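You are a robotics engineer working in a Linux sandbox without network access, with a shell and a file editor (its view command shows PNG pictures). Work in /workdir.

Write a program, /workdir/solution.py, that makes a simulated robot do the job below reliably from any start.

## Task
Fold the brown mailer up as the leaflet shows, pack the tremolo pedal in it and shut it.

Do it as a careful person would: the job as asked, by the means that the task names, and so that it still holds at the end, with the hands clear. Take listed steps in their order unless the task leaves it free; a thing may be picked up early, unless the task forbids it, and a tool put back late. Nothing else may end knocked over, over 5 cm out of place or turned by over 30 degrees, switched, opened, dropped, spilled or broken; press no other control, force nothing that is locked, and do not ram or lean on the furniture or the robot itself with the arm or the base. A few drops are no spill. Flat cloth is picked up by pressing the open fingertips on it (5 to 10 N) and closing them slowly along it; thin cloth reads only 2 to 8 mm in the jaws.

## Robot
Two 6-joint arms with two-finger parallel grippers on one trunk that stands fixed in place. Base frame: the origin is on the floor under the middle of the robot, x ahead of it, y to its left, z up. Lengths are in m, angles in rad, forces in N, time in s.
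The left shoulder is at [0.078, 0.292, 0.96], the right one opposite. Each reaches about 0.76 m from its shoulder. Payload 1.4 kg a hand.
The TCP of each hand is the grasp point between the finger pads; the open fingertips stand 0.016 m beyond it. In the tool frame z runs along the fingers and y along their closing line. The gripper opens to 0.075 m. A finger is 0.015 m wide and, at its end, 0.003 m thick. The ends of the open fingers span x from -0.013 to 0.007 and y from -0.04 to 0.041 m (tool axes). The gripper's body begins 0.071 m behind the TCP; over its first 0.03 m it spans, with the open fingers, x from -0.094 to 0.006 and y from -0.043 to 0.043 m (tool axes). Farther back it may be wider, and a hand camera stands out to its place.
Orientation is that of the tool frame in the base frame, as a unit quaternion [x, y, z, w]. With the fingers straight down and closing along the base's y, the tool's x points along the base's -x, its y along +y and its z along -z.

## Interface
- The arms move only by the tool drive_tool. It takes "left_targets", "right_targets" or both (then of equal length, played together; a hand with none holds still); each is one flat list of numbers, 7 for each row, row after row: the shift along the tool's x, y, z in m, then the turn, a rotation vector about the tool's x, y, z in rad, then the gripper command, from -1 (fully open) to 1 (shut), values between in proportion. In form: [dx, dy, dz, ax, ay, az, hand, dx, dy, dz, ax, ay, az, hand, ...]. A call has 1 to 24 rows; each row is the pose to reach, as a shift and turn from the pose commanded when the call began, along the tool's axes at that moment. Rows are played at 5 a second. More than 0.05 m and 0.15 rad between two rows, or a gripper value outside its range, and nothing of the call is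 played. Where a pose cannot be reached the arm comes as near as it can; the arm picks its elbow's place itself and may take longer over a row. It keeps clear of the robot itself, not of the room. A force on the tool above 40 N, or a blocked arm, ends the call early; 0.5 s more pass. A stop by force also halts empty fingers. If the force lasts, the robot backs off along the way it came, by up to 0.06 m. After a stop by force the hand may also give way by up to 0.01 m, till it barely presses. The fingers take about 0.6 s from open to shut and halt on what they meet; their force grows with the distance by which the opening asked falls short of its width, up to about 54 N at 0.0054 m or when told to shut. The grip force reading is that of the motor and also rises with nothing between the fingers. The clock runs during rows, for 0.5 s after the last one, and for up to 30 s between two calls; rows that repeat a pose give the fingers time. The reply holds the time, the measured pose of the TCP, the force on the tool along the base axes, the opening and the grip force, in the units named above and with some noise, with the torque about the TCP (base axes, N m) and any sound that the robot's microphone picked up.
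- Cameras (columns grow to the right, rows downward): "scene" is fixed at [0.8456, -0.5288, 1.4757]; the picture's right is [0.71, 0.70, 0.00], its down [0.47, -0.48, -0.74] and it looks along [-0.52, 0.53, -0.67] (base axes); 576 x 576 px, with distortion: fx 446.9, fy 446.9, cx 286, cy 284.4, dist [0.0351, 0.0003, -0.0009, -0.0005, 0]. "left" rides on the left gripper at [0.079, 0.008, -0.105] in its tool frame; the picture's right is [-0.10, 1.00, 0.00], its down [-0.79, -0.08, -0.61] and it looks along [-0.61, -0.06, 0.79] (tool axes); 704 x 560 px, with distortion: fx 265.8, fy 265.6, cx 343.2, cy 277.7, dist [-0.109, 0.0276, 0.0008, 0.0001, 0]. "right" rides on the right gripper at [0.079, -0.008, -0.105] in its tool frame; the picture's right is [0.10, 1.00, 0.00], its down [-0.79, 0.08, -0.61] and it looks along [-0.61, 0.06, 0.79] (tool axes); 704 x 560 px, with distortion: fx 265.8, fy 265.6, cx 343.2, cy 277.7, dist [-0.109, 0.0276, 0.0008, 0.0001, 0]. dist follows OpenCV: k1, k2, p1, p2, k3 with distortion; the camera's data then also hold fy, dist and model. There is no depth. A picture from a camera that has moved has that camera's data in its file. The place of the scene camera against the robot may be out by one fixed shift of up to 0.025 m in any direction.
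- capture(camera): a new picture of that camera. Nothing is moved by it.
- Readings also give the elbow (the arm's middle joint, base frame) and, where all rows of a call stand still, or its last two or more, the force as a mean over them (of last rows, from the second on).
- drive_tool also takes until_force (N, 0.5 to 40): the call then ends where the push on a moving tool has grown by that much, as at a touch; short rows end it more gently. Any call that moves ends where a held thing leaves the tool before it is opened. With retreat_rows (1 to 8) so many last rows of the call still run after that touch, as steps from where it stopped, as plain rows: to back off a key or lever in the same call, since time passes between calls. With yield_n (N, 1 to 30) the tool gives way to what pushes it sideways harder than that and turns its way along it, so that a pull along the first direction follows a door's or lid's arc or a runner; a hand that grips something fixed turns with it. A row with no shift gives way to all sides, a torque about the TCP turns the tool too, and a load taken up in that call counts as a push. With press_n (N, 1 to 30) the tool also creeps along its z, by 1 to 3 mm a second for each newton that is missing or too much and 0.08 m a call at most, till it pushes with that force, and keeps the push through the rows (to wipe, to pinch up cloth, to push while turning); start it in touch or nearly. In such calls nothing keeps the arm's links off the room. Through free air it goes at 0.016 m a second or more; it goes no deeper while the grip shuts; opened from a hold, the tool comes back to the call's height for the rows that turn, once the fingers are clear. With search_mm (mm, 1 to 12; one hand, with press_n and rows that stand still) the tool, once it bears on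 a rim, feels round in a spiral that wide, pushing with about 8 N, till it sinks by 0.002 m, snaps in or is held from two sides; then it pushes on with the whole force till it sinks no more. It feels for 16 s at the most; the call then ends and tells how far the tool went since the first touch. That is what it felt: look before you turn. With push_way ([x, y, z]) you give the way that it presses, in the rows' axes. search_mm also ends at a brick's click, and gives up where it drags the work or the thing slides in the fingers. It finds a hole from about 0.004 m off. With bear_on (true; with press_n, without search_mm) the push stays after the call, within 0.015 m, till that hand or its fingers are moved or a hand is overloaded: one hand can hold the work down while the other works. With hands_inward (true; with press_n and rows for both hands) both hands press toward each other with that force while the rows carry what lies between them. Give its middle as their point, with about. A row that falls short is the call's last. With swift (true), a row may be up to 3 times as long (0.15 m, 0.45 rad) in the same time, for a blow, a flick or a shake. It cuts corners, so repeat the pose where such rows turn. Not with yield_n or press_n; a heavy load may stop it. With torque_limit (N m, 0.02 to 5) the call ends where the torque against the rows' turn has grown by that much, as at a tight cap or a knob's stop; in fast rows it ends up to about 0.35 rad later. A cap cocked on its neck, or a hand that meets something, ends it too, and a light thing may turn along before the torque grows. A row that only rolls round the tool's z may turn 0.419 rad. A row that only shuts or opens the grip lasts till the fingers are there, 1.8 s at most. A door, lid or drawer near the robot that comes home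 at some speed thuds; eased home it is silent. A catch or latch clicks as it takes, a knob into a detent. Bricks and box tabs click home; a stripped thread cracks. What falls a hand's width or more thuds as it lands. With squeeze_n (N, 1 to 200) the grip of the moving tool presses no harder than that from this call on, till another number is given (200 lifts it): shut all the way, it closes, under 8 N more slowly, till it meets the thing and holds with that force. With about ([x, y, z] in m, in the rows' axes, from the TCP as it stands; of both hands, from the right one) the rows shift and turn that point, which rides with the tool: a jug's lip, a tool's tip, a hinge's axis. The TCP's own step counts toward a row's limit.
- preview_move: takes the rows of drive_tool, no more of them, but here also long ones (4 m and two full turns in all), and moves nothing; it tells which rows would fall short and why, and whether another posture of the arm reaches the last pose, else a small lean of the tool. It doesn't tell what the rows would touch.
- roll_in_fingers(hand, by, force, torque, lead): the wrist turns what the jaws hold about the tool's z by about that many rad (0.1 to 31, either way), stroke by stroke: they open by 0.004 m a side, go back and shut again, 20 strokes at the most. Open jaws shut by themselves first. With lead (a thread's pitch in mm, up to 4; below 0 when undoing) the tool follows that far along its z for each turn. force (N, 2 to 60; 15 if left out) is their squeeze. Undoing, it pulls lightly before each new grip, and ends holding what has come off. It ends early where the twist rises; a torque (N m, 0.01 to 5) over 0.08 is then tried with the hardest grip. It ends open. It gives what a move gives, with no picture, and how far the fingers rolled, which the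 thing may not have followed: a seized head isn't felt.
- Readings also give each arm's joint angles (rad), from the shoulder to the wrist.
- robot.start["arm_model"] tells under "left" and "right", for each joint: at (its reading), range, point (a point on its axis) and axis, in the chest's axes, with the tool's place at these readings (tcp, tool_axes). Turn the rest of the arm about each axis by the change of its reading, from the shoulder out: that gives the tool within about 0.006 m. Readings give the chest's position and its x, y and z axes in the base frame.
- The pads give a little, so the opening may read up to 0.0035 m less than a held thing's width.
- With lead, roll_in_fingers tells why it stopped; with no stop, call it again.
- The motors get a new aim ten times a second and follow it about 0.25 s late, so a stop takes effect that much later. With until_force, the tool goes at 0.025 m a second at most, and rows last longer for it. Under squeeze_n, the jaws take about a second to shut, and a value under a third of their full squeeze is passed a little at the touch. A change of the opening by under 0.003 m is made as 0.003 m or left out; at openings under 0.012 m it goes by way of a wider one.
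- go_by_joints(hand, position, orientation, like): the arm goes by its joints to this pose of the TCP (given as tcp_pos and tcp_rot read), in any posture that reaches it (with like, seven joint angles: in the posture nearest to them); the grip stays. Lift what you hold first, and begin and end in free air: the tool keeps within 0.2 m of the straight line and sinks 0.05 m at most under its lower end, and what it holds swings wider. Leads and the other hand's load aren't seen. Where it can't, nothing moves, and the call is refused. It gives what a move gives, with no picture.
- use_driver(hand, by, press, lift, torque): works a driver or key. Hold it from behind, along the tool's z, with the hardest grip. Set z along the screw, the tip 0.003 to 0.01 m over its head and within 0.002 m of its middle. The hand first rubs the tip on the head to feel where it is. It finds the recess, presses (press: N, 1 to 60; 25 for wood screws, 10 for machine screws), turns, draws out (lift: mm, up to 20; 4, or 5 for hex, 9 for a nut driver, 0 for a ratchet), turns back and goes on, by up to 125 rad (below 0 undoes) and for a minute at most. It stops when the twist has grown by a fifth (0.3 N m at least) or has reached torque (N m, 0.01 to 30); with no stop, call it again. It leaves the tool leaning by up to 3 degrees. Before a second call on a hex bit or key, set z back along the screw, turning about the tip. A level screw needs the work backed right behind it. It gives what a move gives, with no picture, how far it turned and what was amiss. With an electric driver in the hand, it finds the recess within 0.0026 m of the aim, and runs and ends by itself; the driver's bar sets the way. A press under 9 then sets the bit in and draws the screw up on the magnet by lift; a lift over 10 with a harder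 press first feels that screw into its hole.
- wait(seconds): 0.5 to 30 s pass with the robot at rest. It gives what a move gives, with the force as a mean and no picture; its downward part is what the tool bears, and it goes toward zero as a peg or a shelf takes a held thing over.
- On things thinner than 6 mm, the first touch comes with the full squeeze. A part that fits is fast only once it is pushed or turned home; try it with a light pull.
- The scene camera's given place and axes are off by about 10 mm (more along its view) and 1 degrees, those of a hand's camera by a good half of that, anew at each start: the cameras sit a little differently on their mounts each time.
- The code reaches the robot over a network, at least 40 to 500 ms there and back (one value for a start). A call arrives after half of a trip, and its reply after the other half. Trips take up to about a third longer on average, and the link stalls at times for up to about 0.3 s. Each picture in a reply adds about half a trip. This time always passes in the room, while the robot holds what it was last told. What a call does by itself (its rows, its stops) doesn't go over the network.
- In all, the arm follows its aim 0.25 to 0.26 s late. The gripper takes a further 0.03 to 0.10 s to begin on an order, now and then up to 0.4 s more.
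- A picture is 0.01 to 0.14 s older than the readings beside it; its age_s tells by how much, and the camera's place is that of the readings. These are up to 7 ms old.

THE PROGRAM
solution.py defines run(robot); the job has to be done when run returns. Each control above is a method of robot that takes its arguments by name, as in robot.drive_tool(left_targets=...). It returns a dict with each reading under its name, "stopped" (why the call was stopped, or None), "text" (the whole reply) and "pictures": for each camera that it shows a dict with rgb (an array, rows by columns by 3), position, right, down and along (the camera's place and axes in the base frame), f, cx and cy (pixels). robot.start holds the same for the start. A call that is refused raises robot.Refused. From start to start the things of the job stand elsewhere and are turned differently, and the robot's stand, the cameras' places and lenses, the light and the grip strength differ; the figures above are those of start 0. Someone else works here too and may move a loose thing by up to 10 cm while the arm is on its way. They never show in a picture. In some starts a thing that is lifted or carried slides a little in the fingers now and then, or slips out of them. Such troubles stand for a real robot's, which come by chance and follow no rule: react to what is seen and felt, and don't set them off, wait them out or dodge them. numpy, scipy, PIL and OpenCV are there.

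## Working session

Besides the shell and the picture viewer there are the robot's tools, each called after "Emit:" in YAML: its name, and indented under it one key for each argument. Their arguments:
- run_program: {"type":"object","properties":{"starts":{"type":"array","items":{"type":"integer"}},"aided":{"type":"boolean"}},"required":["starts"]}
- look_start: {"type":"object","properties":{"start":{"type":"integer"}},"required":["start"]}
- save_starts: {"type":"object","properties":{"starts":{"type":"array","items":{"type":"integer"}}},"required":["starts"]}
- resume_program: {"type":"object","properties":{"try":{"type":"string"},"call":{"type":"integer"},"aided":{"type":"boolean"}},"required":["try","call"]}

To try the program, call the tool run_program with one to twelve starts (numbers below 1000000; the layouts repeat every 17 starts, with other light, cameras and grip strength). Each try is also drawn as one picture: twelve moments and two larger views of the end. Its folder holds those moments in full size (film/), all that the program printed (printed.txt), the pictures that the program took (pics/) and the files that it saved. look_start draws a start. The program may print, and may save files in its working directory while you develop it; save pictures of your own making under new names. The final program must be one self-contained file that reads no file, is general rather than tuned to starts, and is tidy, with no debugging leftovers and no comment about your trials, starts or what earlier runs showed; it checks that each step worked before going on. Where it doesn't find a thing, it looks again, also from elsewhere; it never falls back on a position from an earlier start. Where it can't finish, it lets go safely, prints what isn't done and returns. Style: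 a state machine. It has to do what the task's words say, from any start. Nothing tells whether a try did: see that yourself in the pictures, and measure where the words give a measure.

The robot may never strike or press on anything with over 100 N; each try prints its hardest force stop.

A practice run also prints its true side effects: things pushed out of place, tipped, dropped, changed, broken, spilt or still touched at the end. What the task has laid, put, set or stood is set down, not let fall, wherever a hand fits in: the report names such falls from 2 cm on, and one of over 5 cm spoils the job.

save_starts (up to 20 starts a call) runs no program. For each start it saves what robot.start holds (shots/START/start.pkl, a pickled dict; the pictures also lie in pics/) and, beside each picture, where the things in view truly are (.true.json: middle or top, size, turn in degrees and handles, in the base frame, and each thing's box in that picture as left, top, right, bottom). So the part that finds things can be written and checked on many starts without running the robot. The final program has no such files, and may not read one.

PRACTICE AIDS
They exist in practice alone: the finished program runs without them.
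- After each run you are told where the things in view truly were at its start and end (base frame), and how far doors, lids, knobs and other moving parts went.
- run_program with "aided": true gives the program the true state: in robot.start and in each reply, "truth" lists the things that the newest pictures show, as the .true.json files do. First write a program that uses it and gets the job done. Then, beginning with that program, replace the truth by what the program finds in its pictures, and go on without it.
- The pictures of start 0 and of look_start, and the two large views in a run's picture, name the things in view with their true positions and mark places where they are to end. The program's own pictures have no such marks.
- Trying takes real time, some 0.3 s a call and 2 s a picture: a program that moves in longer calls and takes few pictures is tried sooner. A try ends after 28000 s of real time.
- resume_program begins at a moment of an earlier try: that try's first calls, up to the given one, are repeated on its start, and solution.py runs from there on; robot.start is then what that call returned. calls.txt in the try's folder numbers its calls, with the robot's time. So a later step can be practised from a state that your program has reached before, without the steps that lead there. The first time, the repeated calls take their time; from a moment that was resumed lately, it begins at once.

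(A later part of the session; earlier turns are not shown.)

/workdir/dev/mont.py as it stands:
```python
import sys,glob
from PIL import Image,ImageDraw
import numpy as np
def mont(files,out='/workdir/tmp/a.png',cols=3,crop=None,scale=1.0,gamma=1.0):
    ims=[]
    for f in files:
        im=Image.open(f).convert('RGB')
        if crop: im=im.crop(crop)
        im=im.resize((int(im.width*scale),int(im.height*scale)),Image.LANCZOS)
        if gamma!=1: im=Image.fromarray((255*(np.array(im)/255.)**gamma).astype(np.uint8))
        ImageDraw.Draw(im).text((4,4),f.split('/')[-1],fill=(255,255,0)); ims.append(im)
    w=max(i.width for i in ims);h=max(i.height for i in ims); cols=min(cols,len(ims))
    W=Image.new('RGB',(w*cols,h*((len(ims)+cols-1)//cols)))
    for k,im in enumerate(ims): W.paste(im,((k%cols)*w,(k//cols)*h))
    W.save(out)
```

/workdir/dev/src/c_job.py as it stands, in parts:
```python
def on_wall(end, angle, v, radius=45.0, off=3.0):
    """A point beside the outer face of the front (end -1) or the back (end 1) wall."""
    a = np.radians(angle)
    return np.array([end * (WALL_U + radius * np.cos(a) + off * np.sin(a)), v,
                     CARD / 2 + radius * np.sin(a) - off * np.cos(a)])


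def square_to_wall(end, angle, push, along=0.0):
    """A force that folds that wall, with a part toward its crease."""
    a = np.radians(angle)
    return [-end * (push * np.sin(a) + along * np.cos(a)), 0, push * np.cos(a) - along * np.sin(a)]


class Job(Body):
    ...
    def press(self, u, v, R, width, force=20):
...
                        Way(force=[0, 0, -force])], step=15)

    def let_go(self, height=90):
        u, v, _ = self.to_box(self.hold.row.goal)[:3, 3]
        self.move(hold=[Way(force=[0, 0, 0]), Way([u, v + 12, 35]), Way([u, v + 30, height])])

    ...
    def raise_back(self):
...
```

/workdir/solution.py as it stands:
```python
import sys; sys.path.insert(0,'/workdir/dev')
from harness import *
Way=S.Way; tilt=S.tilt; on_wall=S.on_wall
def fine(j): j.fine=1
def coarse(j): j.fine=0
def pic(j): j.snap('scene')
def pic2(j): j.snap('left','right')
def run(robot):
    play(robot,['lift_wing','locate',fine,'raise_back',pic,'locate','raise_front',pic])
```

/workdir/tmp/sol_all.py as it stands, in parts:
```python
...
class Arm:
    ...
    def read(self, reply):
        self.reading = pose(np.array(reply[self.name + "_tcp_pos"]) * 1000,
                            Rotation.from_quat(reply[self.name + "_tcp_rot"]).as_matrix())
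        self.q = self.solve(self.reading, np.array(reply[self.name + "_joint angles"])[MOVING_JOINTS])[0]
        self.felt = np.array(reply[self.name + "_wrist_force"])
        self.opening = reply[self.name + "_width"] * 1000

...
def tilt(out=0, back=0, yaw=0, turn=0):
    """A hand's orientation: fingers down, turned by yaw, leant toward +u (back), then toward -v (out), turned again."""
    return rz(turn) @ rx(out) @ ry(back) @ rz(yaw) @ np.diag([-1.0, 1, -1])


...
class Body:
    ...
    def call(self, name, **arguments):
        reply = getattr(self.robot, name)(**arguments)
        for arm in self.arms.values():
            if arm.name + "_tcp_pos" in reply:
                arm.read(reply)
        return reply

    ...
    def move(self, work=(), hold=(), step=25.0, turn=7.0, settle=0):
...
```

```bash
cd /workdir; cat dev/src/a_base.py
```

```text
import re
from dataclasses import dataclass

import cv2
import numpy as np
from scipy.ndimage import map_coordinates
from scipy.optimize import least_squares
from scipy.spatial.transform import Rotation

LEFT, RIGHT = 1, -1
NAME = {LEFT: "left", RIGHT: "right"}
TABLE_Z = 740.0


class Failed(Exception):
    """The job cannot be finished."""


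class Hitch(Exception):
    """A step did not work, and may be tried again."""


# ---------------------------------------------------------------- poses

def rotation(vector):
    return cv2.Rodrigues(np.asarray(vector, float))[0]


def rotation_vector(R):
    return Rotation.from_matrix(R).as_rotvec()


def rx(degrees):
    return rotation([np.radians(degrees), 0, 0])


def ry(degrees):
    return rotation([0, np.radians(degrees), 0])


def rz(degrees):
    return rotation([0, 0, np.radians(degrees)])


def pose(p=(0, 0, 0), R=np.eye(3)):
    T = np.eye(4)
    T[:3, :3], T[:3, 3] = R, p
    return T


def inverse(T):
    return pose(-T[:3, :3].T @ T[:3, 3], T[:3, :3].T)


def apply(T, points):
    return np.asarray(points, float) @ T[:3, :3].T + T[:3, 3]


def flat_pose(x, y, degrees):
    """A frame that lies on the table."""
    return pose([x, y, TABLE_Z], rz(degrees))


def heading(T):
    return np.degrees(np.arctan2(T[1, 0], T[0, 0]))


def nearest_rotation(R):
    u, _, vt = np.linalg.svd(R)
    return u @ vt


# ---------------------------------------------------------------- the mailer

CARD = 2.7
WALL_U, WALL_END, LID_END, TUCK_END = 46.4, 104.5, 194.0, 246.0
EAR_V, EAR_END, WING_V = 80.0, 123.0, 72.2
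OUTER_V, TOP_V, INNER_V, SIDE_END = 83.3, 141.4, 148.0, 204.7
HEIGHT = WALL_END - WALL_U


@dataclass
class Panel:
    parent: object      # key of the panel that it hangs on
    hinge: tuple        # a point of its crease, in the flat blank
    axis: tuple         # the axis about which it folds
    outline: np.ndarray


def make_panels():
    def whole(half):
        half = np.array(half, float)
        return np.vstack([half, half[::-1] * [1, -1]])

    notch = [(-WALL_END, 10.5), (-100.5, 9.7), (-97.1, 7.4), (-94.8, 4), (-94, 1)]
    tuck = [(TUCK_END, 48), (244.6, 55.5), (240.4, 62), (234.2, 66), (227, 67.5), (LID_END, 67.5)]
    ear = np.array([(50, EAR_V), (50, 120), (53, EAR_END), (86.3, EAR_END), (101.3, 98), (102, EAR_V)])
    wing = np.array([(107, WING_V), (110, 87), (117.6, 100), (130, 112), (145, 121.3), (169.2, 121.3),
                     (187.2, WING_V)])
    outer = np.array([(47.7, OUTER_V), (47.7, TOP_V), (-47.7, TOP_V), (-47.7, OUTER_V)])
    top = np.array([(43.5, TOP_V), (43.5, INNER_V), (-43.5, INNER_V), (-43.5, TOP_V)])
    inner = np.array([(43.5, INNER_V), (41, SIDE_END), (9, SIDE_END), (9, 207), (-9, 207), (-9, SIDE_END),
                      (-41, SIDE_END), (-43.5, INNER_V)])
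    panels = {
        "base": Panel(None, (0, 0), (0, 0), whole([(WALL_U, OUTER_V), (-WALL_U, OUTER_V)])),
        "front": Panel("base", (-WALL_U, 0), (0, 1), whole([(-WALL_U, EAR_V), (-WALL_END, EAR_V)] + notch)),
        "back": Panel("base", (WALL_U, 0), (0, -1), whole([(WALL_END, EAR_V), (WALL_U, EAR_V)])),
        "lid": Panel("back", (WALL_END, 0), (0, -1), whole([(LID_END, WING_V), (WALL_END, WING_V)])),
        "tuck": Panel("lid", (LID_END, 0), (0, -1), whole(tuck)),
    }
    for s in (LEFT, RIGHT):
        panels["front ear", s] = Panel("front", (0, s * EAR_V), (s, 0), ear * [-1, s])
        panels["back ear", s] = Panel("back", (0, s * EAR_V), (s, 0), ear * [1, s])
        panels["wing", s] = Panel("lid", (0, s * WING_V), (s, 0), wing * [1, s])
        panels["outer", s] = Panel("base", (0, s * OUTER_V), (s, 0), outer * [1, s])
        panels["top", s] = Panel(("outer", s), (0, s * TOP_V), (s, 0), top * [1, s])
        panels["inner", s] = Panel(("top", s), (0, s * INNER_V), (s, 0), inner * [1, s])
    return panels


PANELS = make_panels()


def panel_poses(angles):
    """For each panel, the motion that takes it from the flat blank to where these crease angles put it."""
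    poses = {"base": np.eye(4)}
    for key, panel in PANELS.items():
        if panel.parent:
            R = rotation(np.radians(angles.get(key, 0.0)) * np.array([*panel.axis, 0]))
            hinge = np.array([*panel.hinge, CARD / 2])
            poses[key] = poses[panel.parent] @ pose(hinge - R @ hinge, R)
    return poses


# ---------------------------------------------------------------- the arms

TIP = pose([1, 0, 16])      # midway between the fingertips, in the tool frame
OPEN = 75.0
COMPLIANCE = 1e-3 / np.array([240, 300, 250, 15, 13.5, 10])      # of the joints, rad per N mm
LINK_MASS = (1.47, 0.98, 0.47, 0.4, 0.7)
MOVING_JOINTS = [0, 1, 3, 4, 5, 6]


@dataclass
class Row:
    commanded: np.ndarray   # the pose that the arm is told
    goal: np.ndarray        # the pose that the fingertips are to take by it
    width: float
    force: np.ndarray       # what they are to exert
    contact: np.ndarray     # and where, in their own frame


class Arm:
    """Kinematics of one arm, with the corrections that take its readings to where it truly is."""

    def __init__(self, start, side):
        self.name = NAME[side]
        model = start["arm_model"][self.name]
        chest = pose(np.array(start["chest position"]) * 1000, nearest_rotation(np.array(start["chest axes"]).T))
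        self.home = np.array(model["at"])[MOVING_JOINTS]
        self.limits = np.array(model["range"])[MOVING_JOINTS]
        self.points = apply(chest, np.array(model["point"])[MOVING_JOINTS] * 1000)
        axes = np.array(model["axis"])[MOVING_JOINTS] @ chest[:3, :3].T
        self.axes = axes / np.linalg.norm(axes, axis=1)[:, None]
        self.tool = chest @ pose(np.array(model["tcp"]) * 1000, nearest_rotation(np.array(model["tool_axes"]).T))
        self.offset, self.sag = np.zeros(6), np.zeros(6)
        self.stand = np.eye(4)
        self.read(start)
        self.stay(OPEN)

    def read(self, reply):
        self.reading = pose(np.array(reply[self.name + "_tcp_pos"]) * 1000,
                            Rotation.from_quat(reply[self.name + "_tcp_rot"]).as_matrix())
        self.q = self.solve(self.reading, np.array(reply[self.name + "_joint angles"])[MOVING_JOINTS])[0]
        self.felt = np.array(reply[self.name + "_wrist_force"])
        self.opening = reply[self.name + "_width"] * 1000

    def stay(self, width=None):
        """Take the measured pose as the commanded one."""
        self.commanded = self.reading
        self.row = Row(self.reading, self.tip(), self.row.width if width is None else width, np.zeros(3), np.zeros(3))

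    def chain(self, q):
        T, points, axes = np.eye(4), [], []
        for point, axis, angle in zip(self.points, self.axes, q - self.home):
            points.append(apply(T, point))
            axes.append(T[:3, :3] @ axis)
            R = rotation(axis * angle)
            T = T @ pose(point - R @ point, R)
        return T @ self.tool, np.array(points), np.array(axes)

    def solve(self, target, q):
        """Joint angles near q for a pose of the tool, and the miss in mm that remains."""
        q = np.array(q, float)
        for _ in range(40):
            T, points, axes = self.chain(q)
            miss = np.r_[target[:3, 3] - T[:3, 3], 200 * rotation_vector(target[:3, :3] @ T[:3, :3].T)]
            if np.abs(miss).max() < 0.01:
                break
            J = np.vstack([np.cross(axes, T[:3, 3] - points).T, 200 * axes.T])
            step = np.linalg.solve(J.T @ J + 10 * np.eye(6), J.T @ miss)
            q += step * min(1, 0.4 / np.abs(step).max())
        return q, np.linalg.norm(miss)

    def weight_torques(self, q):
        T, points, axes = self.chain(q)
        centres = [*((points[1:4] + points[2:5]) / 2), points[5], apply(T, [-40, 0, -110])]
        torques = np.zeros(6)
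        for link, (centre, mass) in enumerate(zip(centres, LINK_MASS), 2):
            torques[:link] += np.sum(np.cross(centre - points[:link], [0, 0, -9.81e-3 * mass]) * axes[:link], 1)
        return torques

    def true_tool(self, q):
        return self.stand @ self.chain(q + self.offset + self.sag * self.weight_torques(q))[0]

    def tip(self):
        return self.true_tool(self.q) @ TIP

    def joints_for(self, tip, q, force=np.zeros(3), contact=np.zeros(3)):
        """The joint angles to ask for so that the fingertips are at tip and push with force at contact."""
        q, miss = self.solve(inverse(self.stand) @ tip @ inverse(TIP), q)
        T, points, axes = self.chain(q)
        strain = COMPLIANCE * (np.cross(axes, apply(T @ TIP, contact) - points) @ force)
        return q - self.offset - self.sag * self.weight_torques(q) + strain, miss

    def room(self, q):
        """How far the tightest joint is from its end, in degrees."""
        return np.degrees(np.minimum(q - self.limits[:, 0], self.limits[:, 1] - q).min())


def tilt(out=0, back=0, yaw=0, turn=0):
    """A hand's orientation: fingers down, turned by yaw, leant toward +u (back), then toward -v (out), turned again."""
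    return rz(turn) @ rx(out) @ ry(back) @ rz(yaw) @ np.diag([-1.0, 1, -1])


@dataclass
class Way:
    """A waypoint in the mailer's frame. What is left out stays as it is."""
    p: object = None        # where the working point of the fingers goes
    R: object = None
    width: float = None
    force: object = None    # what the fingers are to exert there
    finger: int = 0         # the working point is on the tip of this finger (along the tool's y), 0: between them
    x: float = 0.0          # and this far along the tip


class Body:
    """Moves the hands in the mailer's frame. Moves are written for its right side and mirrored for the left."""

    def __init__(self, robot):
        self.robot = robot
        self.arms = {side: Arm(robot.start, side) for side in (LEFT, RIGHT)}
        self.box = np.eye(4)
        self.side = RIGHT
        self.clicked = False

    @property
    def work(self):
        return self.arms[self.side]

    @property
    def hold(self):
        return self.arms[-self.side]

    def mirrored(self, T):
        flip = np.diag([1.0, -self.side, 1, 1])
        return flip @ T @ flip

    def to_world(self, T):
        return self.box @ self.mirrored(T)

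    def to_box(self, T):
        return self.mirrored(inverse(self.box) @ T)

    def box_vector(self, vector):
        return self.box[:3, :3].T @ vector * [1, -self.side, 1]

    def where(self, arm, finger=0, x=0.0):
        return apply(self.to_box(arm.tip()), [x, finger * arm.row.width / 2, 0])

    def call(self, name, **arguments):
        reply = getattr(self.robot, name)(**arguments)
        for arm in self.arms.values():
            if arm.name + "_tcp_pos" in reply:
                arm.read(reply)
        return reply

    def plan(self, arm, ways, step, turn):
        """The rows that take an arm through the waypoints."""
        rows, q, last = [], arm.q, arm.row
        mirror = np.array([1, -self.side, 1])
        for way in ways:
            T, force = self.to_box(last.goal), self.box_vector(last.force)
            R, width, push = (new if new is not None else old for new, old in
                              ((way.R, T[:3, :3]), (way.width, last.width), (way.force, force)))
            start = apply(T, [way.x, way.finger * last.width / 2, 0])
            shift = np.zeros(3) if way.p is None else np.array(way.p, float) - start
            spin = rotation_vector(T[:3, :3].T @ R)
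            contact = last.contact if way.p is None else np.array([way.x, way.finger * width / 2, 0]) * mirror
            count = int(np.ceil(max(np.linalg.norm(shift) / step, np.degrees(np.linalg.norm(spin)) / turn,
                                    np.linalg.norm(push - force) / 3,
                                    np.linalg.norm(contact - last.contact) * np.linalg.norm(force) / 250,
                                    abs(width - last.width) / (8 if way.finger else 25), 0.5)))
            for t in np.arange(1, count + 1) / count:
                opening = last.width + t * (width - last.width)
                R_t = T[:3, :3] @ rotation(t * spin)
                goal = self.to_world(pose(start + t * shift - R_t @ [way.x, way.finger * opening / 2, 0], R_t))
                row = Row(None, goal, opening, self.box[:3, :3] @ ((force + t * (push - force)) * mirror),
                          last.contact + t * (contact - last.contact))
                q, _ = arm.joints_for(goal, q, row.force, row.contact)
                row.commanded = arm.chain(q)[0]
                rows.append(row)
            last = rows[-1]
        return rows

    def move(self, work=(), hold=(), step=25.0, turn=7.0, settle=0):
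        """Play waypoints for either hand or both."""
        plans = {arm: self.plan(arm, ways, step, turn) if ways else [arm.row]
                 for arm, ways in ((self.work, work), (self.hold, hold))}
        steps = [{arm: rows[min(k, len(rows) - 1)] for arm, rows in plans.items()}
                 for k in range(max(map(len, plans.values())) + settle)]
        while steps:
            targets, done = self.targets(steps)
            reply = self.call("drive_tool", **{arm.name + "_targets": numbers(arm, rows) for arm, rows in targets.items()})
            self.clicked |= "click" in reply["text"]
            if reply["stopped"] and "left the tool" in reply["text"]:
                steps = steps[done[int(re.search(r"in row (\d+)", reply["text"])[1]) - 1] - 1:]
                for arm in plans:
                    arm.commanded = arm.reading
            elif reply["stopped"]:
                for arm in plans:
                    arm.stay()
                raise Hitch("a move was stopped: " + reply["stopped"])
            else:
                for arm in plans:
                    arm.row = steps[done[-1] - 1][arm]
                    arm.commanded = arm.row.commanded
                steps = steps[done[-1]:]
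                if "out of reach" in reply["text"]:
                    raise Hitch("a pose was out of reach")

    def targets(self, steps):
        """As many of the steps as fit into one call, cut into short enough rows; and the step that each row is of."""
        last = {arm: arm.commanded for arm in steps[0]}
        rows, done = {arm: [] for arm in last}, []
        for number, step in enumerate(steps, 1):
            changes = {arm: inverse(last[arm]) @ row.commanded for arm, row in step.items()}
            count = 1 + int(max(max(np.linalg.norm(T[:3, 3]) / 45, np.linalg.norm(rotation_vector(T[:3, :3])) / 0.14)
                                for T in changes.values()))
            if len(done) + count > 24:
                break
            for arm, T in changes.items():
                rows[arm] += [(last[arm] @ pose(t * T[:3, 3], rotation(t * rotation_vector(T[:3, :3]))), step[arm].width)
                              for t in np.arange(1, count + 1) / count]
                last[arm] = step[arm].commanded
            done += [number] * count
        return {arm: rows[arm] for arm in rows if any(step[arm] is not arm.row for step in steps)
                or arm.commanded is not arm.row.commanded}, done


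def numbers(arm, rows):
    """Poses and openings in the form that drive_tool takes."""
    changes = [(inverse(arm.commanded) @ T, width) for T, width in rows]
    return [float(n) for T, width in changes
            for n in (*T[:3, 3] / 1000, *rotation_vector(T[:3, :3]), 1 - 2 * width / OPEN)]
```

```bash
cd /workdir; cat dev/src/c_job.py; cat dev/harness.py
```

```text
def on_wall(end, angle, v, radius=45.0, off=3.0):
    """A point beside the outer face of the front (end -1) or the back (end 1) wall."""
    a = np.radians(angle)
    return np.array([end * (WALL_U + radius * np.cos(a) + off * np.sin(a)), v,
                     CARD / 2 + radius * np.sin(a) - off * np.cos(a)])


def square_to_wall(end, angle, push, along=0.0):
    """A force that folds that wall, with a part toward its crease."""
    a = np.radians(angle)
    return [-end * (push * np.sin(a) + along * np.cos(a)), 0, push * np.cos(a) - along * np.sin(a)]


class Job(Body):
    def __init__(self, robot):
        super().__init__(robot)
        self.angles = {}

    def ready(self):
        self.move(work=[Way([0, -170, 110], tilt(10), 60)], hold=[Way([0, 170, 110], tilt(-10), 60)])

    def press(self, u, v, R, width, force=20):
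        self.move(hold=[Way([u, v + 30, min(90, self.where(self.hold)[2])], R, width), Way([u, v + 12, 35]), Way([u, v, CARD + 3]),
                        Way(force=[0, 0, -force])], step=15)

    def let_go(self, height=90):
        u, v, _ = self.to_box(self.hold.row.goal)[:3, 3]
        self.move(hold=[Way(force=[0, 0, 0]), Way([u, v + 12, 35]), Way([u, v + 30, height])])

    def get_under(self, place, direction=0, flipped=False, lift=8, push=5.5):
        """Lift a flat flap by friction on its edge, and roll the fingertip's other corner under it."""
        sign = -1 if flipped else 1
        frame = rz(direction) @ np.diag([sign, 1, 1])

        def corner(inward, z, R=None, force=None):
            return Way(np.r_[place, 0] + frame @ [0, inward, z], R if R is None else frame @ R @ np.diag([1, sign, 1]),
                       40, force and frame @ force, finger=-sign, x=-6)

        self.move([corner(-6, 30, tilt(8, 2, turn=8)), corner(-6, 6)])
        self.move([corner(-6, -6)], step=5, settle=1)
        table = self.where(self.work, -sign, -6)[2] + 0.6
        z = table + lift
        self.move([corner(0, table, force=[0, 2, -6]), *[corner(0, table, force=[0, push, -6])] * 2,
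                   corner(0, table, force=[0, push, 0]), corner(0.5, z, force=[0, push, 1]),
                   corner(1, z, tilt(10, -26, turn=8)), corner(1, z, tilt(28, -26), [0, push - 1, 1]),
                   corner(1, z, tilt(48, -25, turn=-3), [0, push - 2, 1])], step=4, turn=6)
        return table

    def lift_wing(self):
        self.side = LEFT
        self.press(85, 10, tilt(-52, 0, 0, 40), 0, 28)
        table = self.get_under([137.5, -116.6], -32)

        def under(angle, force):
            a = np.radians(angle)
            return Way([142, -WING_V - 30 * np.cos(a), 2 + 30 * np.sin(a)], force=force, finger=-1)

        self.move([Way([141, -104, table + 8], tilt(52, -22, turn=-15), force=[0, 2, 0], finger=-1),
                   under(35, [0, 2, 2]), under(58, [0, 2, 1]), Way(), Way(), under(25, [0, 0, 0]),
                   Way([138, -135, 14], finger=-1)], step=6)
        self.let_go(40)

    def raise_back(self):
        self.side = LEFT
        self.press(-22, 60, tilt(-56, 0, 0, 40), 0, 25)

        def under(angle, push=2.8, R=None, width=None):
            return Way(on_wall(1, angle, -58, 88, 4), R, width, square_to_wall(1, angle, push), finger=-1)

        self.move([Way([140, -135, 5], tilt(56, -22), 30, finger=-1), Way([140, -100, 5], finger=-1), Way([138, -80, 6], force=[0, 2, 1.5], finger=-1),
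                   Way([135, -58, 7], force=[0, 2, 2], finger=-1)], step=8)
        self.move([under(15), under(30), under(45), under(60), under(75), under(90), under(105), under(120), under(135)], step=10)
        self.call("wait", seconds=8)
        self.move([under(115, 1), under(95, 0), under(70, 0), Way([90, -160, 90], finger=-1), Way([0, -170, 110], tilt(10))])
        self.let_go()

    def raise_front(self):
        self.side = RIGHT
        self.ready()
        self.press(22, 52, tilt(-24, 0, -90), 0, 25)
        self.move([Way([-90, -150, 90], tilt(8, 0, 180, -65))])
        table = self.get_under([-93.5, -111], -59, True, lift=7)
        R = tilt(50, 20, 180, -62)
        self.move([Way([-89, -103, table + 4], R, force=[1, 2, 1], finger=1), Way([-94, -85, table + 4], force=[1, 3, 2], finger=1),
                   Way([-95, -60, table + 5], force=[2, 3, 3], finger=1)], step=5)

        def under(angle, radius, along=0, R=None, width=None):
            return Way(on_wall(-1, angle, -58, radius, 2), R, width, square_to_wall(-1, angle, 4.5, along), finger=1)

        self.move([under(25, 49, 3), under(38, 48, 3), under(50, 46, 2), under(65, 45, 1), under(80, 45), under(100, 45), under(120, 45), under(138, 45)], step=6)
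        self.call("wait", seconds=8)
        self.move([Way(on_wall(-1, angle, -58, 46, 4), force=[0, 0, 0], finger=1) for angle in (110, 90, 65)] + [Way([-80, -70, 100], finger=1)])
        self.let_go()

    def brace(self):
        """Press the base down with open fingers, which also keep the front and back walls from folding too far."""
        self.press(0, 45, tilt(-36, 0, -90), 54)

    def fold_front_ear(self):
        R = tilt(35, 0, 90)

        def round_crease(angle, z=24, radius=30):
            return Way([-47.4 + radius * np.sin(np.radians(angle)), -EAR_V - radius * np.cos(np.radians(angle)), z])

        self.move([Way([-90, -150, 70], R, 0), Way([-90, -108, 24]), *map(round_crease, (-45, -20, 5, 30, 55, 80, 108))], step=8)
        self.move([round_crease(70), round_crease(30, 30, 50), Way([-20, -150, 60])])

    def raise_side(self):
        table = self.get_under([-12, -SIDE_END])

        def on_inner(outer, inner):
            """Where the fingers pinch the inner wall, given the slopes of both walls."""
            a, b = np.radians([outer, inner])
            reach = OUTER_V + HEIGHT * np.cos(a) + 38 * np.cos(b)
            return [-12, -reach, CARD / 2 + HEIGHT * np.sin(a) + 38 * np.sin(b)]

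        self.move([Way([-12, 16 - SIDE_END, table + 9], force=[0, 1, 0], finger=-1, x=-6)], step=4)
        self.move([Way(on_inner(3, 25), tilt(60, -25), force=[0, 0, 0], finger=-1), Way(width=0, finger=-1), Way(), Way(), Way()], step=8)
        self.move([Way(on_inner(2, 30), tilt(60, -25), force=[0, 7, 0])], step=8)
        self.move([Way(on_inner(2, inner), tilt(90 - inner, -28)) for inner in (45, 65, 85)], step=8)
        self.move([Way(on_inner(2, inner), tilt(90 - inner, -28), force=[0, -9, 0]) for inner in (88, 105, 125)], step=8)
        self.move([Way(on_inner(outer, 112), tilt(-22, -28), force=[0, 0, 0]) for outer in (15, 35, 55, 78)], step=8)
        self.move([Way(on_inner(42, 98), tilt(-8, -28)), Way(width=30), Way(np.array(on_inner(42, 98)) + [0, -3, 45]), Way([-12, -175, 115], tilt(15, -28))])

    def roll_side(self):
        def outer(v, z, lean, width):
            return Way([-2, v, z], tilt(lean, -28), width, finger=-1)

        def inner(v, z, lean, width):
            return Way([-2, v, z], tilt(lean, -28), width, finger=1)

        self.move([outer(-190, 30, 55, 66), outer(-135, 20, 55, 66), outer(-105, 32, 55, 66), outer(-87, 36, 55, 66)], step=15)
        self.move([inner(-47, 80, 46, 60), inner(-40, 61, 28, 52),
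                   inner(-40, 45, 12, 47), inner(-45, 28, 2, 40), inner(-54, 17, 0, 31), inner(-64, 14, 0, 21), inner(-70, 14, 0, 15), inner(-75, 14, 0, 10), Way(), Way()], step=8)
        self.move([Way(width=30), Way([-10, -80, 90])])

    def seat_tab(self):
        self.move([Way([0, -82, 80], tilt(10, 0, 90), 0), Way([0, -82, 62]), Way(force=[0, 0, -14]), Way(), Way([0, -82, 80], force=[0, 0, 0])], step=10)
"development harness: truth instead of perception, checkpoints, logs"
import sys,glob,pickle,os,types,json
sys.path.insert(0,'/workdir/dev')
import numpy as np
def load():
    m=types.ModuleType('sol'); sys.modules['sol']=m
    src='\n\n'.join(open(f).read() for f in sorted(glob.glob('/workdir/dev/src/*.py')))
    open('/workdir/tmp/sol_all.py','w').write(src)
    exec(compile(src,'/workdir/tmp/sol_all.py','exec'),m.__dict__); return m
S=load()
KEY={'front wall':'front','back wall':'back','lid':'lid','tuck flap':'tuck'}; SH={'front':'F','back':'B','lid':'L','tuck':'T'}
for s,n in ((1,'left'),(-1,'right')):
    for a,k,c in (('front ear','front ear','fe'),('back ear','back ear','be'),('outer wall','outer','o'),('wall top','top','t'),('inner wall','inner','i'),('lid wing','wing','w')):
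        KEY[n+' '+a]=(k,s); SH[k,s]=n[0]+c
class Dev(S.Job):
    def setup(s,robot):
        s.log=open('log.txt','w'); s.texts=open('texts.txt','w'); s.trace=[]; s.verbose=True
    def absorb(s,r):
        if not r.get('truth'): return
        s.seen=set()
        for t in r['truth']:
            if t['name']=='brown mailer': s.tbox=S.flat_pose(t['centre'][0]*1000,t['centre'][1]*1000,t['yaw']+90); s.ttilt=(t['tilt'],t['centre'][2]*1000-741)
            elif t['name']=='tremolo pedal': s.tpedal=t
            elif t['name'][13:] in KEY: s.tang[KEY[t['name'][13:]]]=t['now']; s.seen.add(KEY[t['name'][13:]])
    def call(s,name,**a):
        r=super().call(name,**a); s.ncall+=1; s.absorb(r); s.time=r.get('time',s.time)
        odd=[l for l in r['text'].split('\n') if any(w in l for w in ('sound','heard','short','stopped','click'))]
        print(s.ncall,r['text'],file=s.texts)
        if odd: s.say('   !!',' | '.join(odd)[:260])
        return r
    def say(s,*a): print(*a,file=s.log); s.log.flush()
    def plan(s,arm,ways,step,turn):
        rows=super().plan(arm,ways,step,turn); s.last[arm.name]=(ways[-1],rows); return rows
    fine=0
    def move(s,work=(),hold=(),**k):
        if s.fine and work and not hold and len(work)>1:
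            for w in work: ok=s.move1([w],**k)
            return ok
        return s.move1(work,hold,**k)
    def move1(s,work=(),hold=(),**k):
        s.last={}; a0=dict(s.tang); ok=super().move(work,hold,**k)
        f=sys._getframe(2); o='%d %s:'%(s.ncall,f.f_code.co_name[:10])
        for arm in (s.work,s.hold):
            if arm.name in s.last:
                w=s.last[arm.name][0]; o+=' %s%s F%s w%.0f'%(arm.name[0].upper(),np.round(s.where(arm,w.finger,w.x)).astype(int).tolist(),np.round(s.box_vector(arm.felt)).astype(int).tolist(),arm.opening)
        D=S.inverse(s.box)@s.tbox; e=np.round([D[0,3],D[1,3],S.heading(D),*s.ttilt]).astype(int)
        if np.abs(e).max()>1: o+=' box%s'%e.tolist()
        o+=' '+' '.join('%s%d'%(SH[k],round(v)) for k,v in s.tang.items() if abs(v-s.shown.get(k,0))>(0.9 if s.fine else 2.5))
        s.shown.update({k:v for k,v in s.tang.items() if abs(v-s.shown.get(k,0))>(0.9 if s.fine else 2.5)})
        s.trace.append(dict(call=s.ncall,tag=f.f_code.co_name,rows={n:[(r.commanded,r.width,r.goal) for r in v[1]] for n,v in s.last.items()},now={a.name:(a.q,a.row.width,a.tip()) for a in s.arms.values()},box=s.tbox,a0=a0,a1=dict(s.tang)))
        if s.verbose: s.say(o.replace(', ',','))
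        return ok
    def snap(s,*cams):
        for c in cams: s.call('capture',camera=c)
    def checkpoint(s,name):
        s.call('wait',seconds=0.5)
        s.say('== %s call %d t=%.0f'%(name,s.ncall,s.time),' '.join('%s%d'%(SH[k],round(v)) for k,v in s.tang.items() if abs(v)>2))
        d={k:v for k,v in s.__dict__.items() if k not in('robot','log','trace','texts')}
        pickle.dump(d,open('/workdir/tmp/ck/%s.pkl'%ckname(s.lastreply()),'wb'))
    def lastreply(s): return dict(time=s.time,left_tcp_pos=s.arms[1].reading[:3,3]/1000)
    def finish(s):
        pickle.dump((s.arms,s.trace),open('trace.pkl','wb'))
def ckname(r): return '%.1f_%d_%d'%(r['time'],round(r['left_tcp_pos'][0]*1e4),round(r['left_tcp_pos'][1]*1e4))
def nearest_ck(r):
    want=np.array([float(x) for x in ckname(r).split('_')]); best=None
    for f in sorted(glob.glob('/workdir/tmp/ck/*.pkl'),key=os.path.getmtime,reverse=True):
        d=np.abs(np.array([float(x) for x in os.path.basename(f)[:-4].split('_')])-want)@[20,1,1]
        if best is None or d<best[0]-1e-6: best=(d,f)
    if best[0]>6: print('checkpoint far',best,want)
    return best[1]
class Aided(Dev):
    def locate(s,*a,**k): s.box=s.tbox.copy(); s.angles=dict(s.tang)
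def make(robot,cls=Aided,cal='004_start15'):
    if robot.start['time']>0:
        j=cls.__new__(cls); j.__dict__.update(pickle.load(open(nearest_ck(robot.start),'rb'))); j.robot=robot
    else:
        j=cls(robot); j.ncall=0; j.tang={}; j.shown={}; j.time=0; j.absorb(robot.start)
        if cal:
            C=pickle.load(open('/workdir/tmp/cal.pkl','rb'))
            for a in j.arms.values():
                x=C[cal,a.name][0]; a.offset=x[:6]; a.sag=x[15:21]; a.stand=S.pose([x[12]*1000,x[13]*1000,0],S.rotation([0,0,x[14]])); a.stay()
            j.locate()
    j.setup(robot); return j
def play(robot,steps,**k):
    j=make(robot,**k)
    try:
        for st in steps:
            name,*args=st if isinstance(st,tuple) else (st,)
            if callable(name): name(j); continue
            getattr(j,name)(*args); j.checkpoint(name+str([a for a in args if np.isscalar(a)] or ''))
    finally: j.finish()
    return j
```

```bash
cd /workdir; cat runs/040_start15/log.txt; python3 dev/clear.py /workdir/runs/040_start15/; cat dev/clear.py; cat dev/geo.py; cat dev/v.sh
```

```text
4 press: R[76,17,-11] F[3,0,22] w0 
5 get_under: L[134,-122,8] F[-1,-1,0] w40 
6 get_under: L[134,-122,-2] F[0,-2,6] w40 
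7 get_under: L[141,-115,9] F[-1,-1,-1] w41 lw10
8 lift_wing: L[139,-133,14] F[0,0,-1] w40 lw25
9 let_go: R[86,40,40] F[-1,0,-1] w0 
== lift_wing call 10 t=29 lw25
== locate call 11 t=30 lw25
12 press: R[-29,67,-6] F[0,0,22] w0 
13 raise_back: L[141,-134,6] F[-2,0,1] w30 
14 raise_back: L[139,-100,6] F[0,-1,1] w30 
15 raise_back: L[138,-78,9] F[0,-2,-1] w31 B3 lw34
16 raise_back: L[139,-59,9] F[1,-3,-1] w31 box[5,-3,-3,0,1] B8
17 raise_back: L[137,-59,20] F[2,-1,-5] w31 box[5,-3,-3,1,2] ro1 B14 lw35 L2
18 raise_back: L[128,-59,40] F[3,-1,-4] w31 box[5,-3,-3,2,4] rfe2 ro3 B28 lw37
19 raise_back: L[115,-62,57] F[3,-2,1] w30 box[2,-1,-1,4,6] F1 rfe4 ro4 B40 lw36 L-1
20 raise_back: L[101,-64,72] F[5,-3,-3] w31 box[-2,0,2,7,11] rfe7 ro7 B47 lw32 L-6
21 raise_back: L[86,-66,81] F[6,-6,-2] w31 box[-6,2,4,8,13] rfe8 B56 rbe-2 L-12
22 raise_back: L[69,-68,86] F[7,-7,0] w31 box[-10,4,6,8,13] B67 rbe-5 lw31 L-20
23 raise_back: L[46,-68,84] F[6,-9,0] w31 box[-10,4,6,6,9] rfe6 ro6 B91 rbe-8 lw32 L-43
24 raise_back: L[22,-69,73] F[6,-7,1] w31 box[-11,4,6,4,6] rfe4 ro4 B114 rbe-5 lw34 L-66
25 raise_back: L[5,-69,60] F[6,-6,1] w31 box[-12,4,7,2,4] rfe2 ro3 B130 rbe-4 L-82
27 raise_back: L[19,-71,70] F[2,-6,-2] w31 box[-14,3,8,3,5] B112 rbe-2 L-66
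28 raise_back: L[45,-71,75] F[0,-4,-4] w31 box[-12,3,8,4,6] rt1 B91 rbe-1 L-48
29 raise_back: L[80,-64,73] F[-2,-4,-2] w30 box[-10,3,7,3,5] B78 rbe0 lw33 L-41
   !! stopped in row 3 (left hand): the held thing left the tool; the commanded pose is now the measured one
31 raise_back: L[91,-159,89] F[-1,0,0] w30 box[-12,3,7,0,0] rfe1 ro1 B72 lw25
32 raise_back: L[-1,-170,112] F[-1,-1,-1] w30 box[-12,3,7,0,0] 
33 let_go: R[-24,92,81] F[0,-1,-1] w0 box[-6,-26,5,1,77] B71
== raise_back call 34 t=74 B71 lw25 L-40
== locate call 36 t=75 B71 lw25 L-40
37 ready: R[-2,-172,106] F[-2,0,0] w60 L[-2,170,110] F[1,-1,0] w60 box[5,-9,10,37,29] 
39 press: L[17,60,1] F[-1,1,25] w0 box[-6,-11,10,0,1] B67 L-43
40 raise_fron: R[-93,-151,86] F[2,0,0] w60 box[-6,-11,10,0,1] 
41 get_under: R[-102,-117,27] F[-1,0,1] w40 box[-6,-11,10,0,1] 
42 get_under: R[-102,-117,4] F[0,0,0] w40 box[-6,-11,10,0,1] 
43 get_under: R[-102,-119,-5] F[-4,0,15] w40 box[-6,-11,10,0,0] F0 rfe0
44 get_under: R[-102,-118,-4] F[-8,1,22] w40 box[-6,-11,10,0,0] 
45 get_under: R[-101,-117,-4] F[-11,-2,19] w40 box[-6,-11,10,0,0] 
46 get_under: R[-101,-117,-4] F[-11,-2,19] w40 box[-6,-11,10,0,0] 
47 get_under: R[-95,-115,-4] F[-5,-2,8] w41 box[-6,-11,10,0,0] 
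48 get_under: R[-95,-114,-2] F[-4,-3,-4] w41 box[-6,-11,10,0,1] 
49 get_under: R[-94,-114,1] F[-7,-3,1] w41 box[-6,-11,10,0,0] 
50 get_under: R[-97,-114,-2] F[-4,-3,1] w41 box[-6,-11,10,0,1] 
51 get_under: R[-100,-115,-4] F[-6,-4,5] w41 box[-6,-11,10,0,1] 
52 raise_fron: R[-97,-114,-10] F[-6,-8,7] w41 box[-6,-11,10,0,1] 
53 raise_fron: R[-101,-106,-13] F[-8,-13,10] w41 box[-6,-11,10,0,1] 
54 raise_fron: R[-105,-96,-19] F[-15,-18,17] w41 box[-6,-11,10,0,1] 
55 raise_fron: R[-106,-92,-9] F[-6,-9,-6] w41 box[-6,-11,10,0,1] 
56 raise_fron: R[-107,-91,-4] F[-8,-7,-6] w41 box[-6,-11,10,0,1] 
57 raise_fron: R[-106,-91,-2] F[-11,-7,-4] w41 box[-6,-11,10,0,1] 
58 raise_fron: R[-106,-90,-2] F[-10,-6,-10] w42 box[-6,-11,10,0,1] 
59 raise_fron: R[-104,-92,-2] F[-21,-11,9] w42 box[-6,-11,10,0,1] 
   !! stopped in row 3 (right hand): the force on the tool passed its limit at 40 N (the readings are from after the stop); the commanded pose is now the measured one
4 press r.f-10~B 1
5 get_under r.f-10~B 1
6 get_under l.f-10~lw 0; r.f-10~B 1
7 get_under l.f10~lw 0; r.f-10~B 1
8 lift_wing r.f-10~B 1
13 raise_back l.f11 leaflet -18; l.plate leaflet -25
14 raise_back l.f11 leaflet -15; l.plate leaflet -21
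15 raise_back l.plate leaflet -3; l.f10~lw 3
16 raise_back l.f10~L 0; l.f10~lw 0
17 raise_back l.f10~L 0; l.f10~lw 0
18 raise_back l.f10~L 0; l.f10~lw 0; r.plate~ri 3
19 raise_back l.f10~L 1; l.f10~lw 0; r.plate~rt 3; r.plate~ri 0
20 raise_back l.f10~lw 0; r.plate~rfe 2; r.plate~rt 3; r.plate~ri 0
21 raise_back l.f11~lw 0; r.plate~rfe 1; r.plate~rt 3; r.plate~ri 0
22 raise_back l.f11~lw 0; r.plate~rfe 1; r.plate~ri 0
23 raise_back l.f10~lw 0; r.plate~rfe 2; r.plate~ri 0
24 raise_back l.f10~lw 0; r.plate~ri 0
25 raise_back l.f10~lw 0; r.plate~ri 1
27 raise_back l.f10~lw 0; r.plate~ri 2
28 raise_back l.f10~lw 0; r.plate~ri 0
29 raise_back l.f10~L 0; l.f10~lw 0; r.plate~ri 0
39 press l.plate~lw 0
40 raise_fron l.plate~lw 0
41 get_under l.plate~lw 0
42 get_under l.plate~lw 0
43 get_under l.plate~lw 0; r.f-10~F 0; r.f-10~rfe 0
44 get_under l.plate~lw 0; r.f-10~F 0; r.f-10~rfe 0
45 get_under l.plate~lw 0; r.f-10~F 0; r.f-10~rfe 0
46 get_under l.plate~lw 0; r.f-10~F 0; r.f-10~rfe 0
47 get_under l.plate~lw 0; r.f-10~F 0; r.f-10~rfe 0
48 get_under l.plate~lw 0; r.f10~F 3; r.f10~rfe 0
49 get_under l.plate~lw 0; r.f10~rfe 0
50 get_under l.plate~lw 0; r.f10~rfe 0
51 get_under r j6 4; l.plate~lw 0; r.f10~rfe 0
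52 raise_fron r elbow 11; l.plate~lw 0; r.f10~F 0; r.f10~rfe 0
53 raise_fron r elbow 11; l.plate~lw 0; r.f10~F 0
54 raise_fron r elbow 11; l.plate~lw 0; r.f10~F 0
55 raise_fron l.plate~lw 0
56 raise_fron l.plate~lw 0
57 raise_fron l.plate~lw 0
58 raise_fron l.plate~lw 0
59 raise_fron l.plate~lw 0
"clearances along a trace: clear.py [run dir] ; or a fake run of solution.py with no argument"
import sys,os; sys.path.insert(0,'/workdir/dev')
from harness import *
import geo,cv2
from scipy.spatial import ConvexHull,cKDTree
from scipy.spatial.transform import Rotation
def surface(V,d=7):
    H=ConvexHull(V); out=[V]
    for t in H.simplices:
        a,b,c=V[t]; n=int(max(np.linalg.norm(b-a),np.linalg.norm(c-a),np.linalg.norm(c-b))/d)+1
        i,j=np.triu_indices(n+1); out.append(a+np.outer(i/n,b-a)+np.outer((n-j)/n,c-a))
    P=np.vstack(out); _,k=np.unique(np.round(P/(d*.6)),axis=0,return_index=True); return np.vstack([V,P[k]])
HC={}
def cloud(arm,tip,w,q):
    q,miss=arm.solve(tip@S.inverse(S.TIP),q); T,P,A=arm.chain(q); wi=int(round(w/2))*2
    if wi not in HC: HC[wi]={n:surface(v,3.5 if n[0]=='f' else 7) for n,v in geo.hand(wi).items()}
    C={n:S.apply(T,v) for n,v in HC[wi].items()}
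    c6=S.apply(T,[-44,0,0]); c5=P[4]+A[4]*((c6-P[4])@A[4]); c4=P[3]+A[3]*((c5-P[3])@A[3]); c3=P[2]+A[2]*((c4-P[2])@A[2])
    for n,a,b,r in (('m6',c6-T[:3,2]*150,c6-T[:3,2]*195,32),('m5',c5-A[4]*20,c5-A[4]*88,30),('m4',c4-A[3]*40,c4+A[3]*40,33),('fore',c4,c3,33)):
        C[n]=np.vstack([geo.cyl(a+(b-a)*t,a+(b-a)*(t+.1),r,16) for t in np.linspace(0,.9,5)]+[[a,b]])
    return C,q,miss
SDF={}
for k,p in S.PANELS.items():
    im=np.ones((900,900),np.uint8); cv2.fillPoly(im,[np.round(p.outline[:,::-1]+400).astype(np.int32)],0); SDF[k]=cv2.distanceTransform(im,cv2.DIST_L2,5)
def bodydist(V):
    e=np.stack([V[:,0]-150,V[:,2]-850,np.abs(V[:,1])-422],1); c=np.stack([np.hypot(V[:,0]-60,np.abs(V[:,1])-300)-78,V[:,2]-859],1)
    return min((np.linalg.norm(np.maximum(x,0),axis=1)+np.minimum(x.max(1),0)).min() for x in (e,c))-5
def check(arms,trace,card=True,skip=()):
    arms={a.name:a for a in arms.values()}; state=None; cmd={}
    for t in trace:
        if state is None: state={n:(v[2],v[1],v[0]) for n,v in t['now'].items()}
        n=max(len(v) for v in t['rows'].values()); worst={}
        def note(k,v,lim):
            if v<lim and v<worst.get(k,1e9): worst[k]=v
        for i in sorted(set(list(range(0,n,2))+[n-1])):
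            C={}
            for h in arms:
                if h in t['rows']:
                    r=t['rows'][h][min(i,len(t['rows'][h])-1)]; state[h]=(r[2],r[1],state[h][2]); cmd[h]=r[0]
                C[h],q,miss=cloud(arms[h],*state[h]); state[h]=(*state[h][:2],q)
                if h not in t['rows']: continue
                m=np.degrees(np.minimum(q-arms[h].limits[:,0],arms[h].limits[:,1]-q)); note('%s j%d'%(h[0],m.argmin()+1),m.min(),8); note(h[0]+' miss',-miss,-1)
                note(h[0]+' elbow',np.degrees(3.05-q[2]),12)
                for p,V in C[h].items():
                    if not(p[0]=='f' and p[-1]=='0'): note('%s.%s table'%(h[0],p),V[:,2].min()-740,8)
                    note('%s.%s leaflet'%(h[0],p),((790+0.8*(V[:,2]-740)-V[:,0]-V[:,1])/1.62).min(),0)
                    if p!='fore': note('%s.%s body'%(h[0],p),bodydist(V),12)
            names={h:np.concatenate([[p]*len(V) for p,V in C[h].items()]) for h in C}; A={h:np.vstack(list(C[h].values())) for h in C}
            d,k=cKDTree(A['left']).query(A['right'],distance_upper_bound=30); j=d.argmin()
            if d[j]<30: note('L.%s R.%s'%(names['left'][k[j]],names['right'][j]),d[j],12)
            K={h:cloud(arms[h],cmd[h]@S.TIP,state[h][1],state[h][2])[0] for h in arms if h in cmd}
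            if len(K)==2:
                N={h:np.concatenate([[p]*len(V) for p,V in K[h].items()]) for h in K}; B={h:np.vstack(list(K[h].values())) for h in K}
                d,k=cKDTree(B['left']).query(B['right'],distance_upper_bound=30); j=d.argmin()
                if d[j]<30: note('cmd L.%s R.%s'%(N['left'][k[j]],N['right'][j]),d[j],15)
            for h in t['rows']:
                for p,V in K[h].items():
                    if p!='fore': note('cmd %s.%s body'%(h[0],p),bodydist(V),8)
                q,miss=arms[h].solve(cmd[h],state[h][2]); m=np.degrees(np.minimum(q-arms[h].limits[:,0],arms[h].limits[:,1]-q)); note('cmd %s j%d'%(h[0],m.argmin()+1),m.min(),4)
            if card and i==n-1:
                PP=S.panel_poses(t['a1'])
                for h in arms:
                    for k,T in PP.items():
                        V=S.apply(S.inverse(t['box']@T),A[h]); ij=np.clip(np.round(V[:,:2]+400).astype(int),0,899)
                        d=np.hypot(SDF[k][ij[:,0],ij[:,1]],np.maximum(np.abs(V[:,2]-1.35)-1.35,0)); j=d.argmin()
                        if not(k=='base' and names[h][j][0]=='f'): note('%s.%s~%s'%(h[0],names[h][j],SH.get(k,k)),d[j],3)
        if worst: print(t['call'],t['tag'][:10],'; '.join('%s %.0f'%kv for kv in worst.items()))
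class Fake:
    def __init__(s,i=15):
        s.start=pickle.load(open(f'/workdir/runs/004_start{i}/log.pkl','rb'))[0] if i in(6,8,15) else pickle.load(open(f'/workdir/shots/{i}/start.pkl','rb'))
        s.r=dict(s.start,text='',stopped=None); s.arms={n:S.Arm(s.start,k) for k,n in S.NAME.items()}
    def put(s,n,T):
        a=s.arms[n]; a.reading=T; a.q=a.solve(T,a.q)[0]
        s.r[n+'_tcp_pos']=T[:3,3]/1000; s.r[n+'_tcp_rot']=Rotation.from_matrix(T[:3,:3]).as_quat(); s.r[n+'_joint angles']=np.insert(a.q,2,0)
    def drive_tool(s,**k):
        for n,a in s.arms.items():
            if n+'_targets' in k:
                R=np.reshape(k[n+'_targets'],(-1,7)); T0=a.reading; P=np.eye(4)
                for r in R:
                    D=S.pose(r[:3]*1000,S.rotation(r[3:6])); E=S.inverse(P)@D; P=D; s.put(n,T0@D)
                    if np.linalg.norm(E[:3,3])>49 or np.linalg.norm(S.rotation_vector(E[:3,:3]))>0.149: print('LONG ROW',n)
                s.r[n+'_width']=(1-R[-1,6])*0.0375
        s.r['time']+=len(R)*.2+.8; return dict(s.r)
    def wait(s,seconds): s.r['time']+=seconds; return dict(s.r)
    def capture(s,camera): return dict(s.r)
if __name__=='__main__':
    if len(sys.argv)>1:
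        d=sys.argv[1] if sys.argv[1]!='last' else max(glob.glob('/workdir/runs/*/'),key=os.path.getmtime)
        check(*pickle.load(open(d+'/trace.pkl','rb')))
    else:
        os.chdir('/workdir/tmp'); ns={}; exec(open('/workdir/solution.py').read(),ns); ns['run'](Fake())
        check(*pickle.load(open('trace.pkl','rb')),card=False)
"offline collision model (mm)"
from util import *
from lib0 import Kin,inv,pose,joints,read_pose
from scipy.spatial import ConvexHull
def th(z): return np.interp(-z,[-16,0,10,30,55],[2.5,5,7,14,23])
def cyl(a,b,r,n=10):
    a,b=np.array(a,float),np.array(b,float); d=(b-a)/np.linalg.norm(b-a); e=np.cross(d,[.3,.5,.8]); e/=np.linalg.norm(e); f=np.cross(d,e)
    t=np.arange(n)*2*np.pi/n; c=r*(np.cos(t)[:,None]*e+np.sin(t)[:,None]*f); return np.vstack([a+c,b+c])
def hand(w):
    "convex pieces in the tool frame"
    P={}
    for s in (1,-1):
        for k,poly in enumerate(([(6.5,16),(-5,16),(-20,0),(-40,-20),(10,-20)],[(-40,-20),(10,-20),(15,-55),(-90,-55),(-90,-46),(-60,-36)])):
            P['f%d%d'%(s,k)]=np.array([(x,s*(w/2+t*th(z)),z) for x,z in poly for t in (0,1)])
    y=max(43,w/2+25); P['plate']=np.array([(x,b*y,z) for x in (-94,6) for b in (1,-1) for z in (-55,-85)])
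    P['cyl']=cyl((-44,0,-85),(-44,0,-150),30); P['stalk']=cyl((-15,0,-135),(80,0,-118),9); P['cam']=cyl((79,0,-105),(95,0,-126),20)
    return P
def arm(k,q,w):
    T,Pj,A=k.fk(q,True); Pj=Pj*1000
    P={n:v@T[:3,:3].T+T[:3,3]*1000 for n,v in hand(w).items()}
    z=T[:3,2]; c6=T[:3,3]*1000+T[:3,:3]@[-44,0,0]
    c5=Pj[4]+A[4]*((c6-Pj[4])@A[4]); c4=Pj[3]+A[3]*((c5-Pj[3])@A[3]); d=(c5-c4)/np.linalg.norm(c5-c4)
    P['m6']=cyl(c6-z*150,c5-z*5,32); P['m5']=cyl(c5-A[4]*20,c5-A[4]*88,30)
    P['m4']=cyl(c4-A[3]*40,c4+A[3]*40,32); c3=Pj[2]+A[2]*((c4-Pj[2])@A[2]); P['fore']=cyl(c4,c3,33)
    return P,(c3,c4,c5,c6)
if __name__=='__main__':
    ims=[]
    for i,h in ((15,'right'),(1,'left'),(2,'right')):
        s,_=load_start(i); k=Kin(s['arm_model'][h]); q=joints(s,h); P,C=arm(k,q,75); p=s['pictures']['scene']
        T,Pj,A=k.fk(q,True)
        if i==15: print(np.round((Pj-T[:3,3])@T[:3,:3]*1000),np.round(A@T[:3,:3],2),k.rng,np.round((np.array(C)-T[:3,3]*1000)@T[:3,:3]))
        im=cv2.resize((255*(p['rgb']/255.)**0.6).astype(np.uint8),None,fx=1.2,fy=1.2)
        for n,v in P.items():
            x=proj(p,cam_T(p),v/1000)*1.2; cv2.polylines(im,[cv2.convexHull(x.astype(np.int32))],True,(255,0,0))
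        ims.append(im)
    Image.fromarray(np.hstack(ims)).save('../tmp/a.png')
#!/bin/bash
# v.sh [n pics] [scale] [cols]: log, clearances and montage of the newest run
R=$(ls -d /workdir/runs/*/ | tail -1); N=${1:-2}; S=${2:-0.8}; C=${3:-2}
cat $R/log.txt 2>/dev/null; cd /workdir/dev
[ -n "$CL" ] && python3 clear.py $R
[ $N -gt 0 ] && python3 -c "
from mont import *
f=sorted(glob.glob('$R/pics/*.png'),key=lambda s:int(s.split('/')[-1].split('_')[0]))[-$N:]
mont(f,scale=$S,cols=$C,gamma=0.8)"; true
```

View /workdir/start0/pics/000_scene.png

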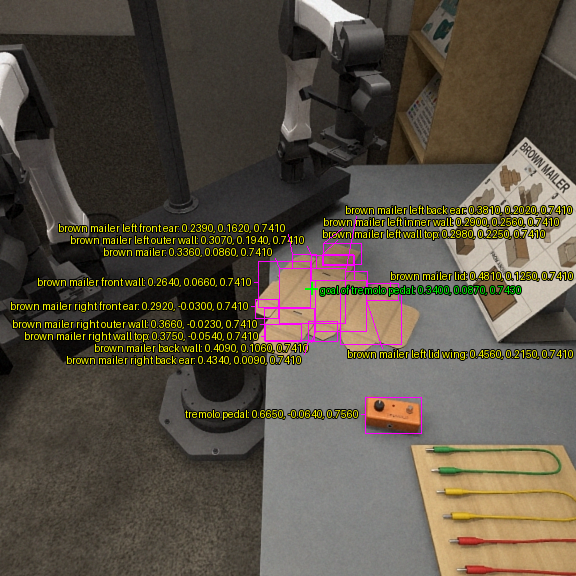

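```bash
cd /workdir; python3 - <<'E'
import re
s=open('dev/src/c_job.py').read()
a=s.index('    def raise_back'); b=s.index('    def raise_front')
s=s[:a]+'''    def raise_back(self):
        self.side = LEFT
        self.press(-20, 48, tilt(-56, 0, 0, 40), 0, 25)

        def under(angle, push=2.8, R=None, radius=84):
            return Way(on_wall(1, angle, -56, radius, 5), R, None, square_to_wall(1, angle, push))

        self.move([Way([132, -130, 7], tilt(54, -8, turn=-15), 0), Way([132, -100, 6]), Way([132, -80, 7], force=[0, 1, 1.5]),
                   Way([132, -58, 9], force=[0, 1, 2])], step=8)
        self.move([under(18), under(30, R=tilt(56, 0, turn=-8)), under(45, R=tilt(56, 8)), under(60, R=tilt(54, 12)), under(75), under(90),
                   under(105, R=tilt(54, 5)), under(120, 3.2, tilt(54, -5)), under(138, 3.5, tilt(54, -12))], step=10)
        self.call("wait", seconds=8)
        self.move([under(115, 1, tilt(54, 5)), under(90, 0, tilt(54, 15)), under(65, 0), Way([90, -160, 90]), Way([60, -190, 130], tilt(10))])
        self.let_go()

'''+s[b:]
open('dev/src/c_job.py','w').write(s)
E
sed -i "s/play(robot,.*/play(robot,[fine,'raise_back',pic])/" solution.py; cat > /workdir/dev/fk.sh <<'E'
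#!/bin/bash
cd /workdir; python3 dev/clear.py
E
chmod +x dev/fk.sh; dev/fk.sh
```

```text
4 raise_back l.plate leaflet -27; l.f11 leaflet -12; l.f-11 leaflet -0
5 raise_back l.f11 leaflet -8; l.plate leaflet -23
6 raise_back l.plate leaflet -9
21 raise_back l.plate leaflet -3; l.m6 leaflet -4; l.m4 leaflet -1
```

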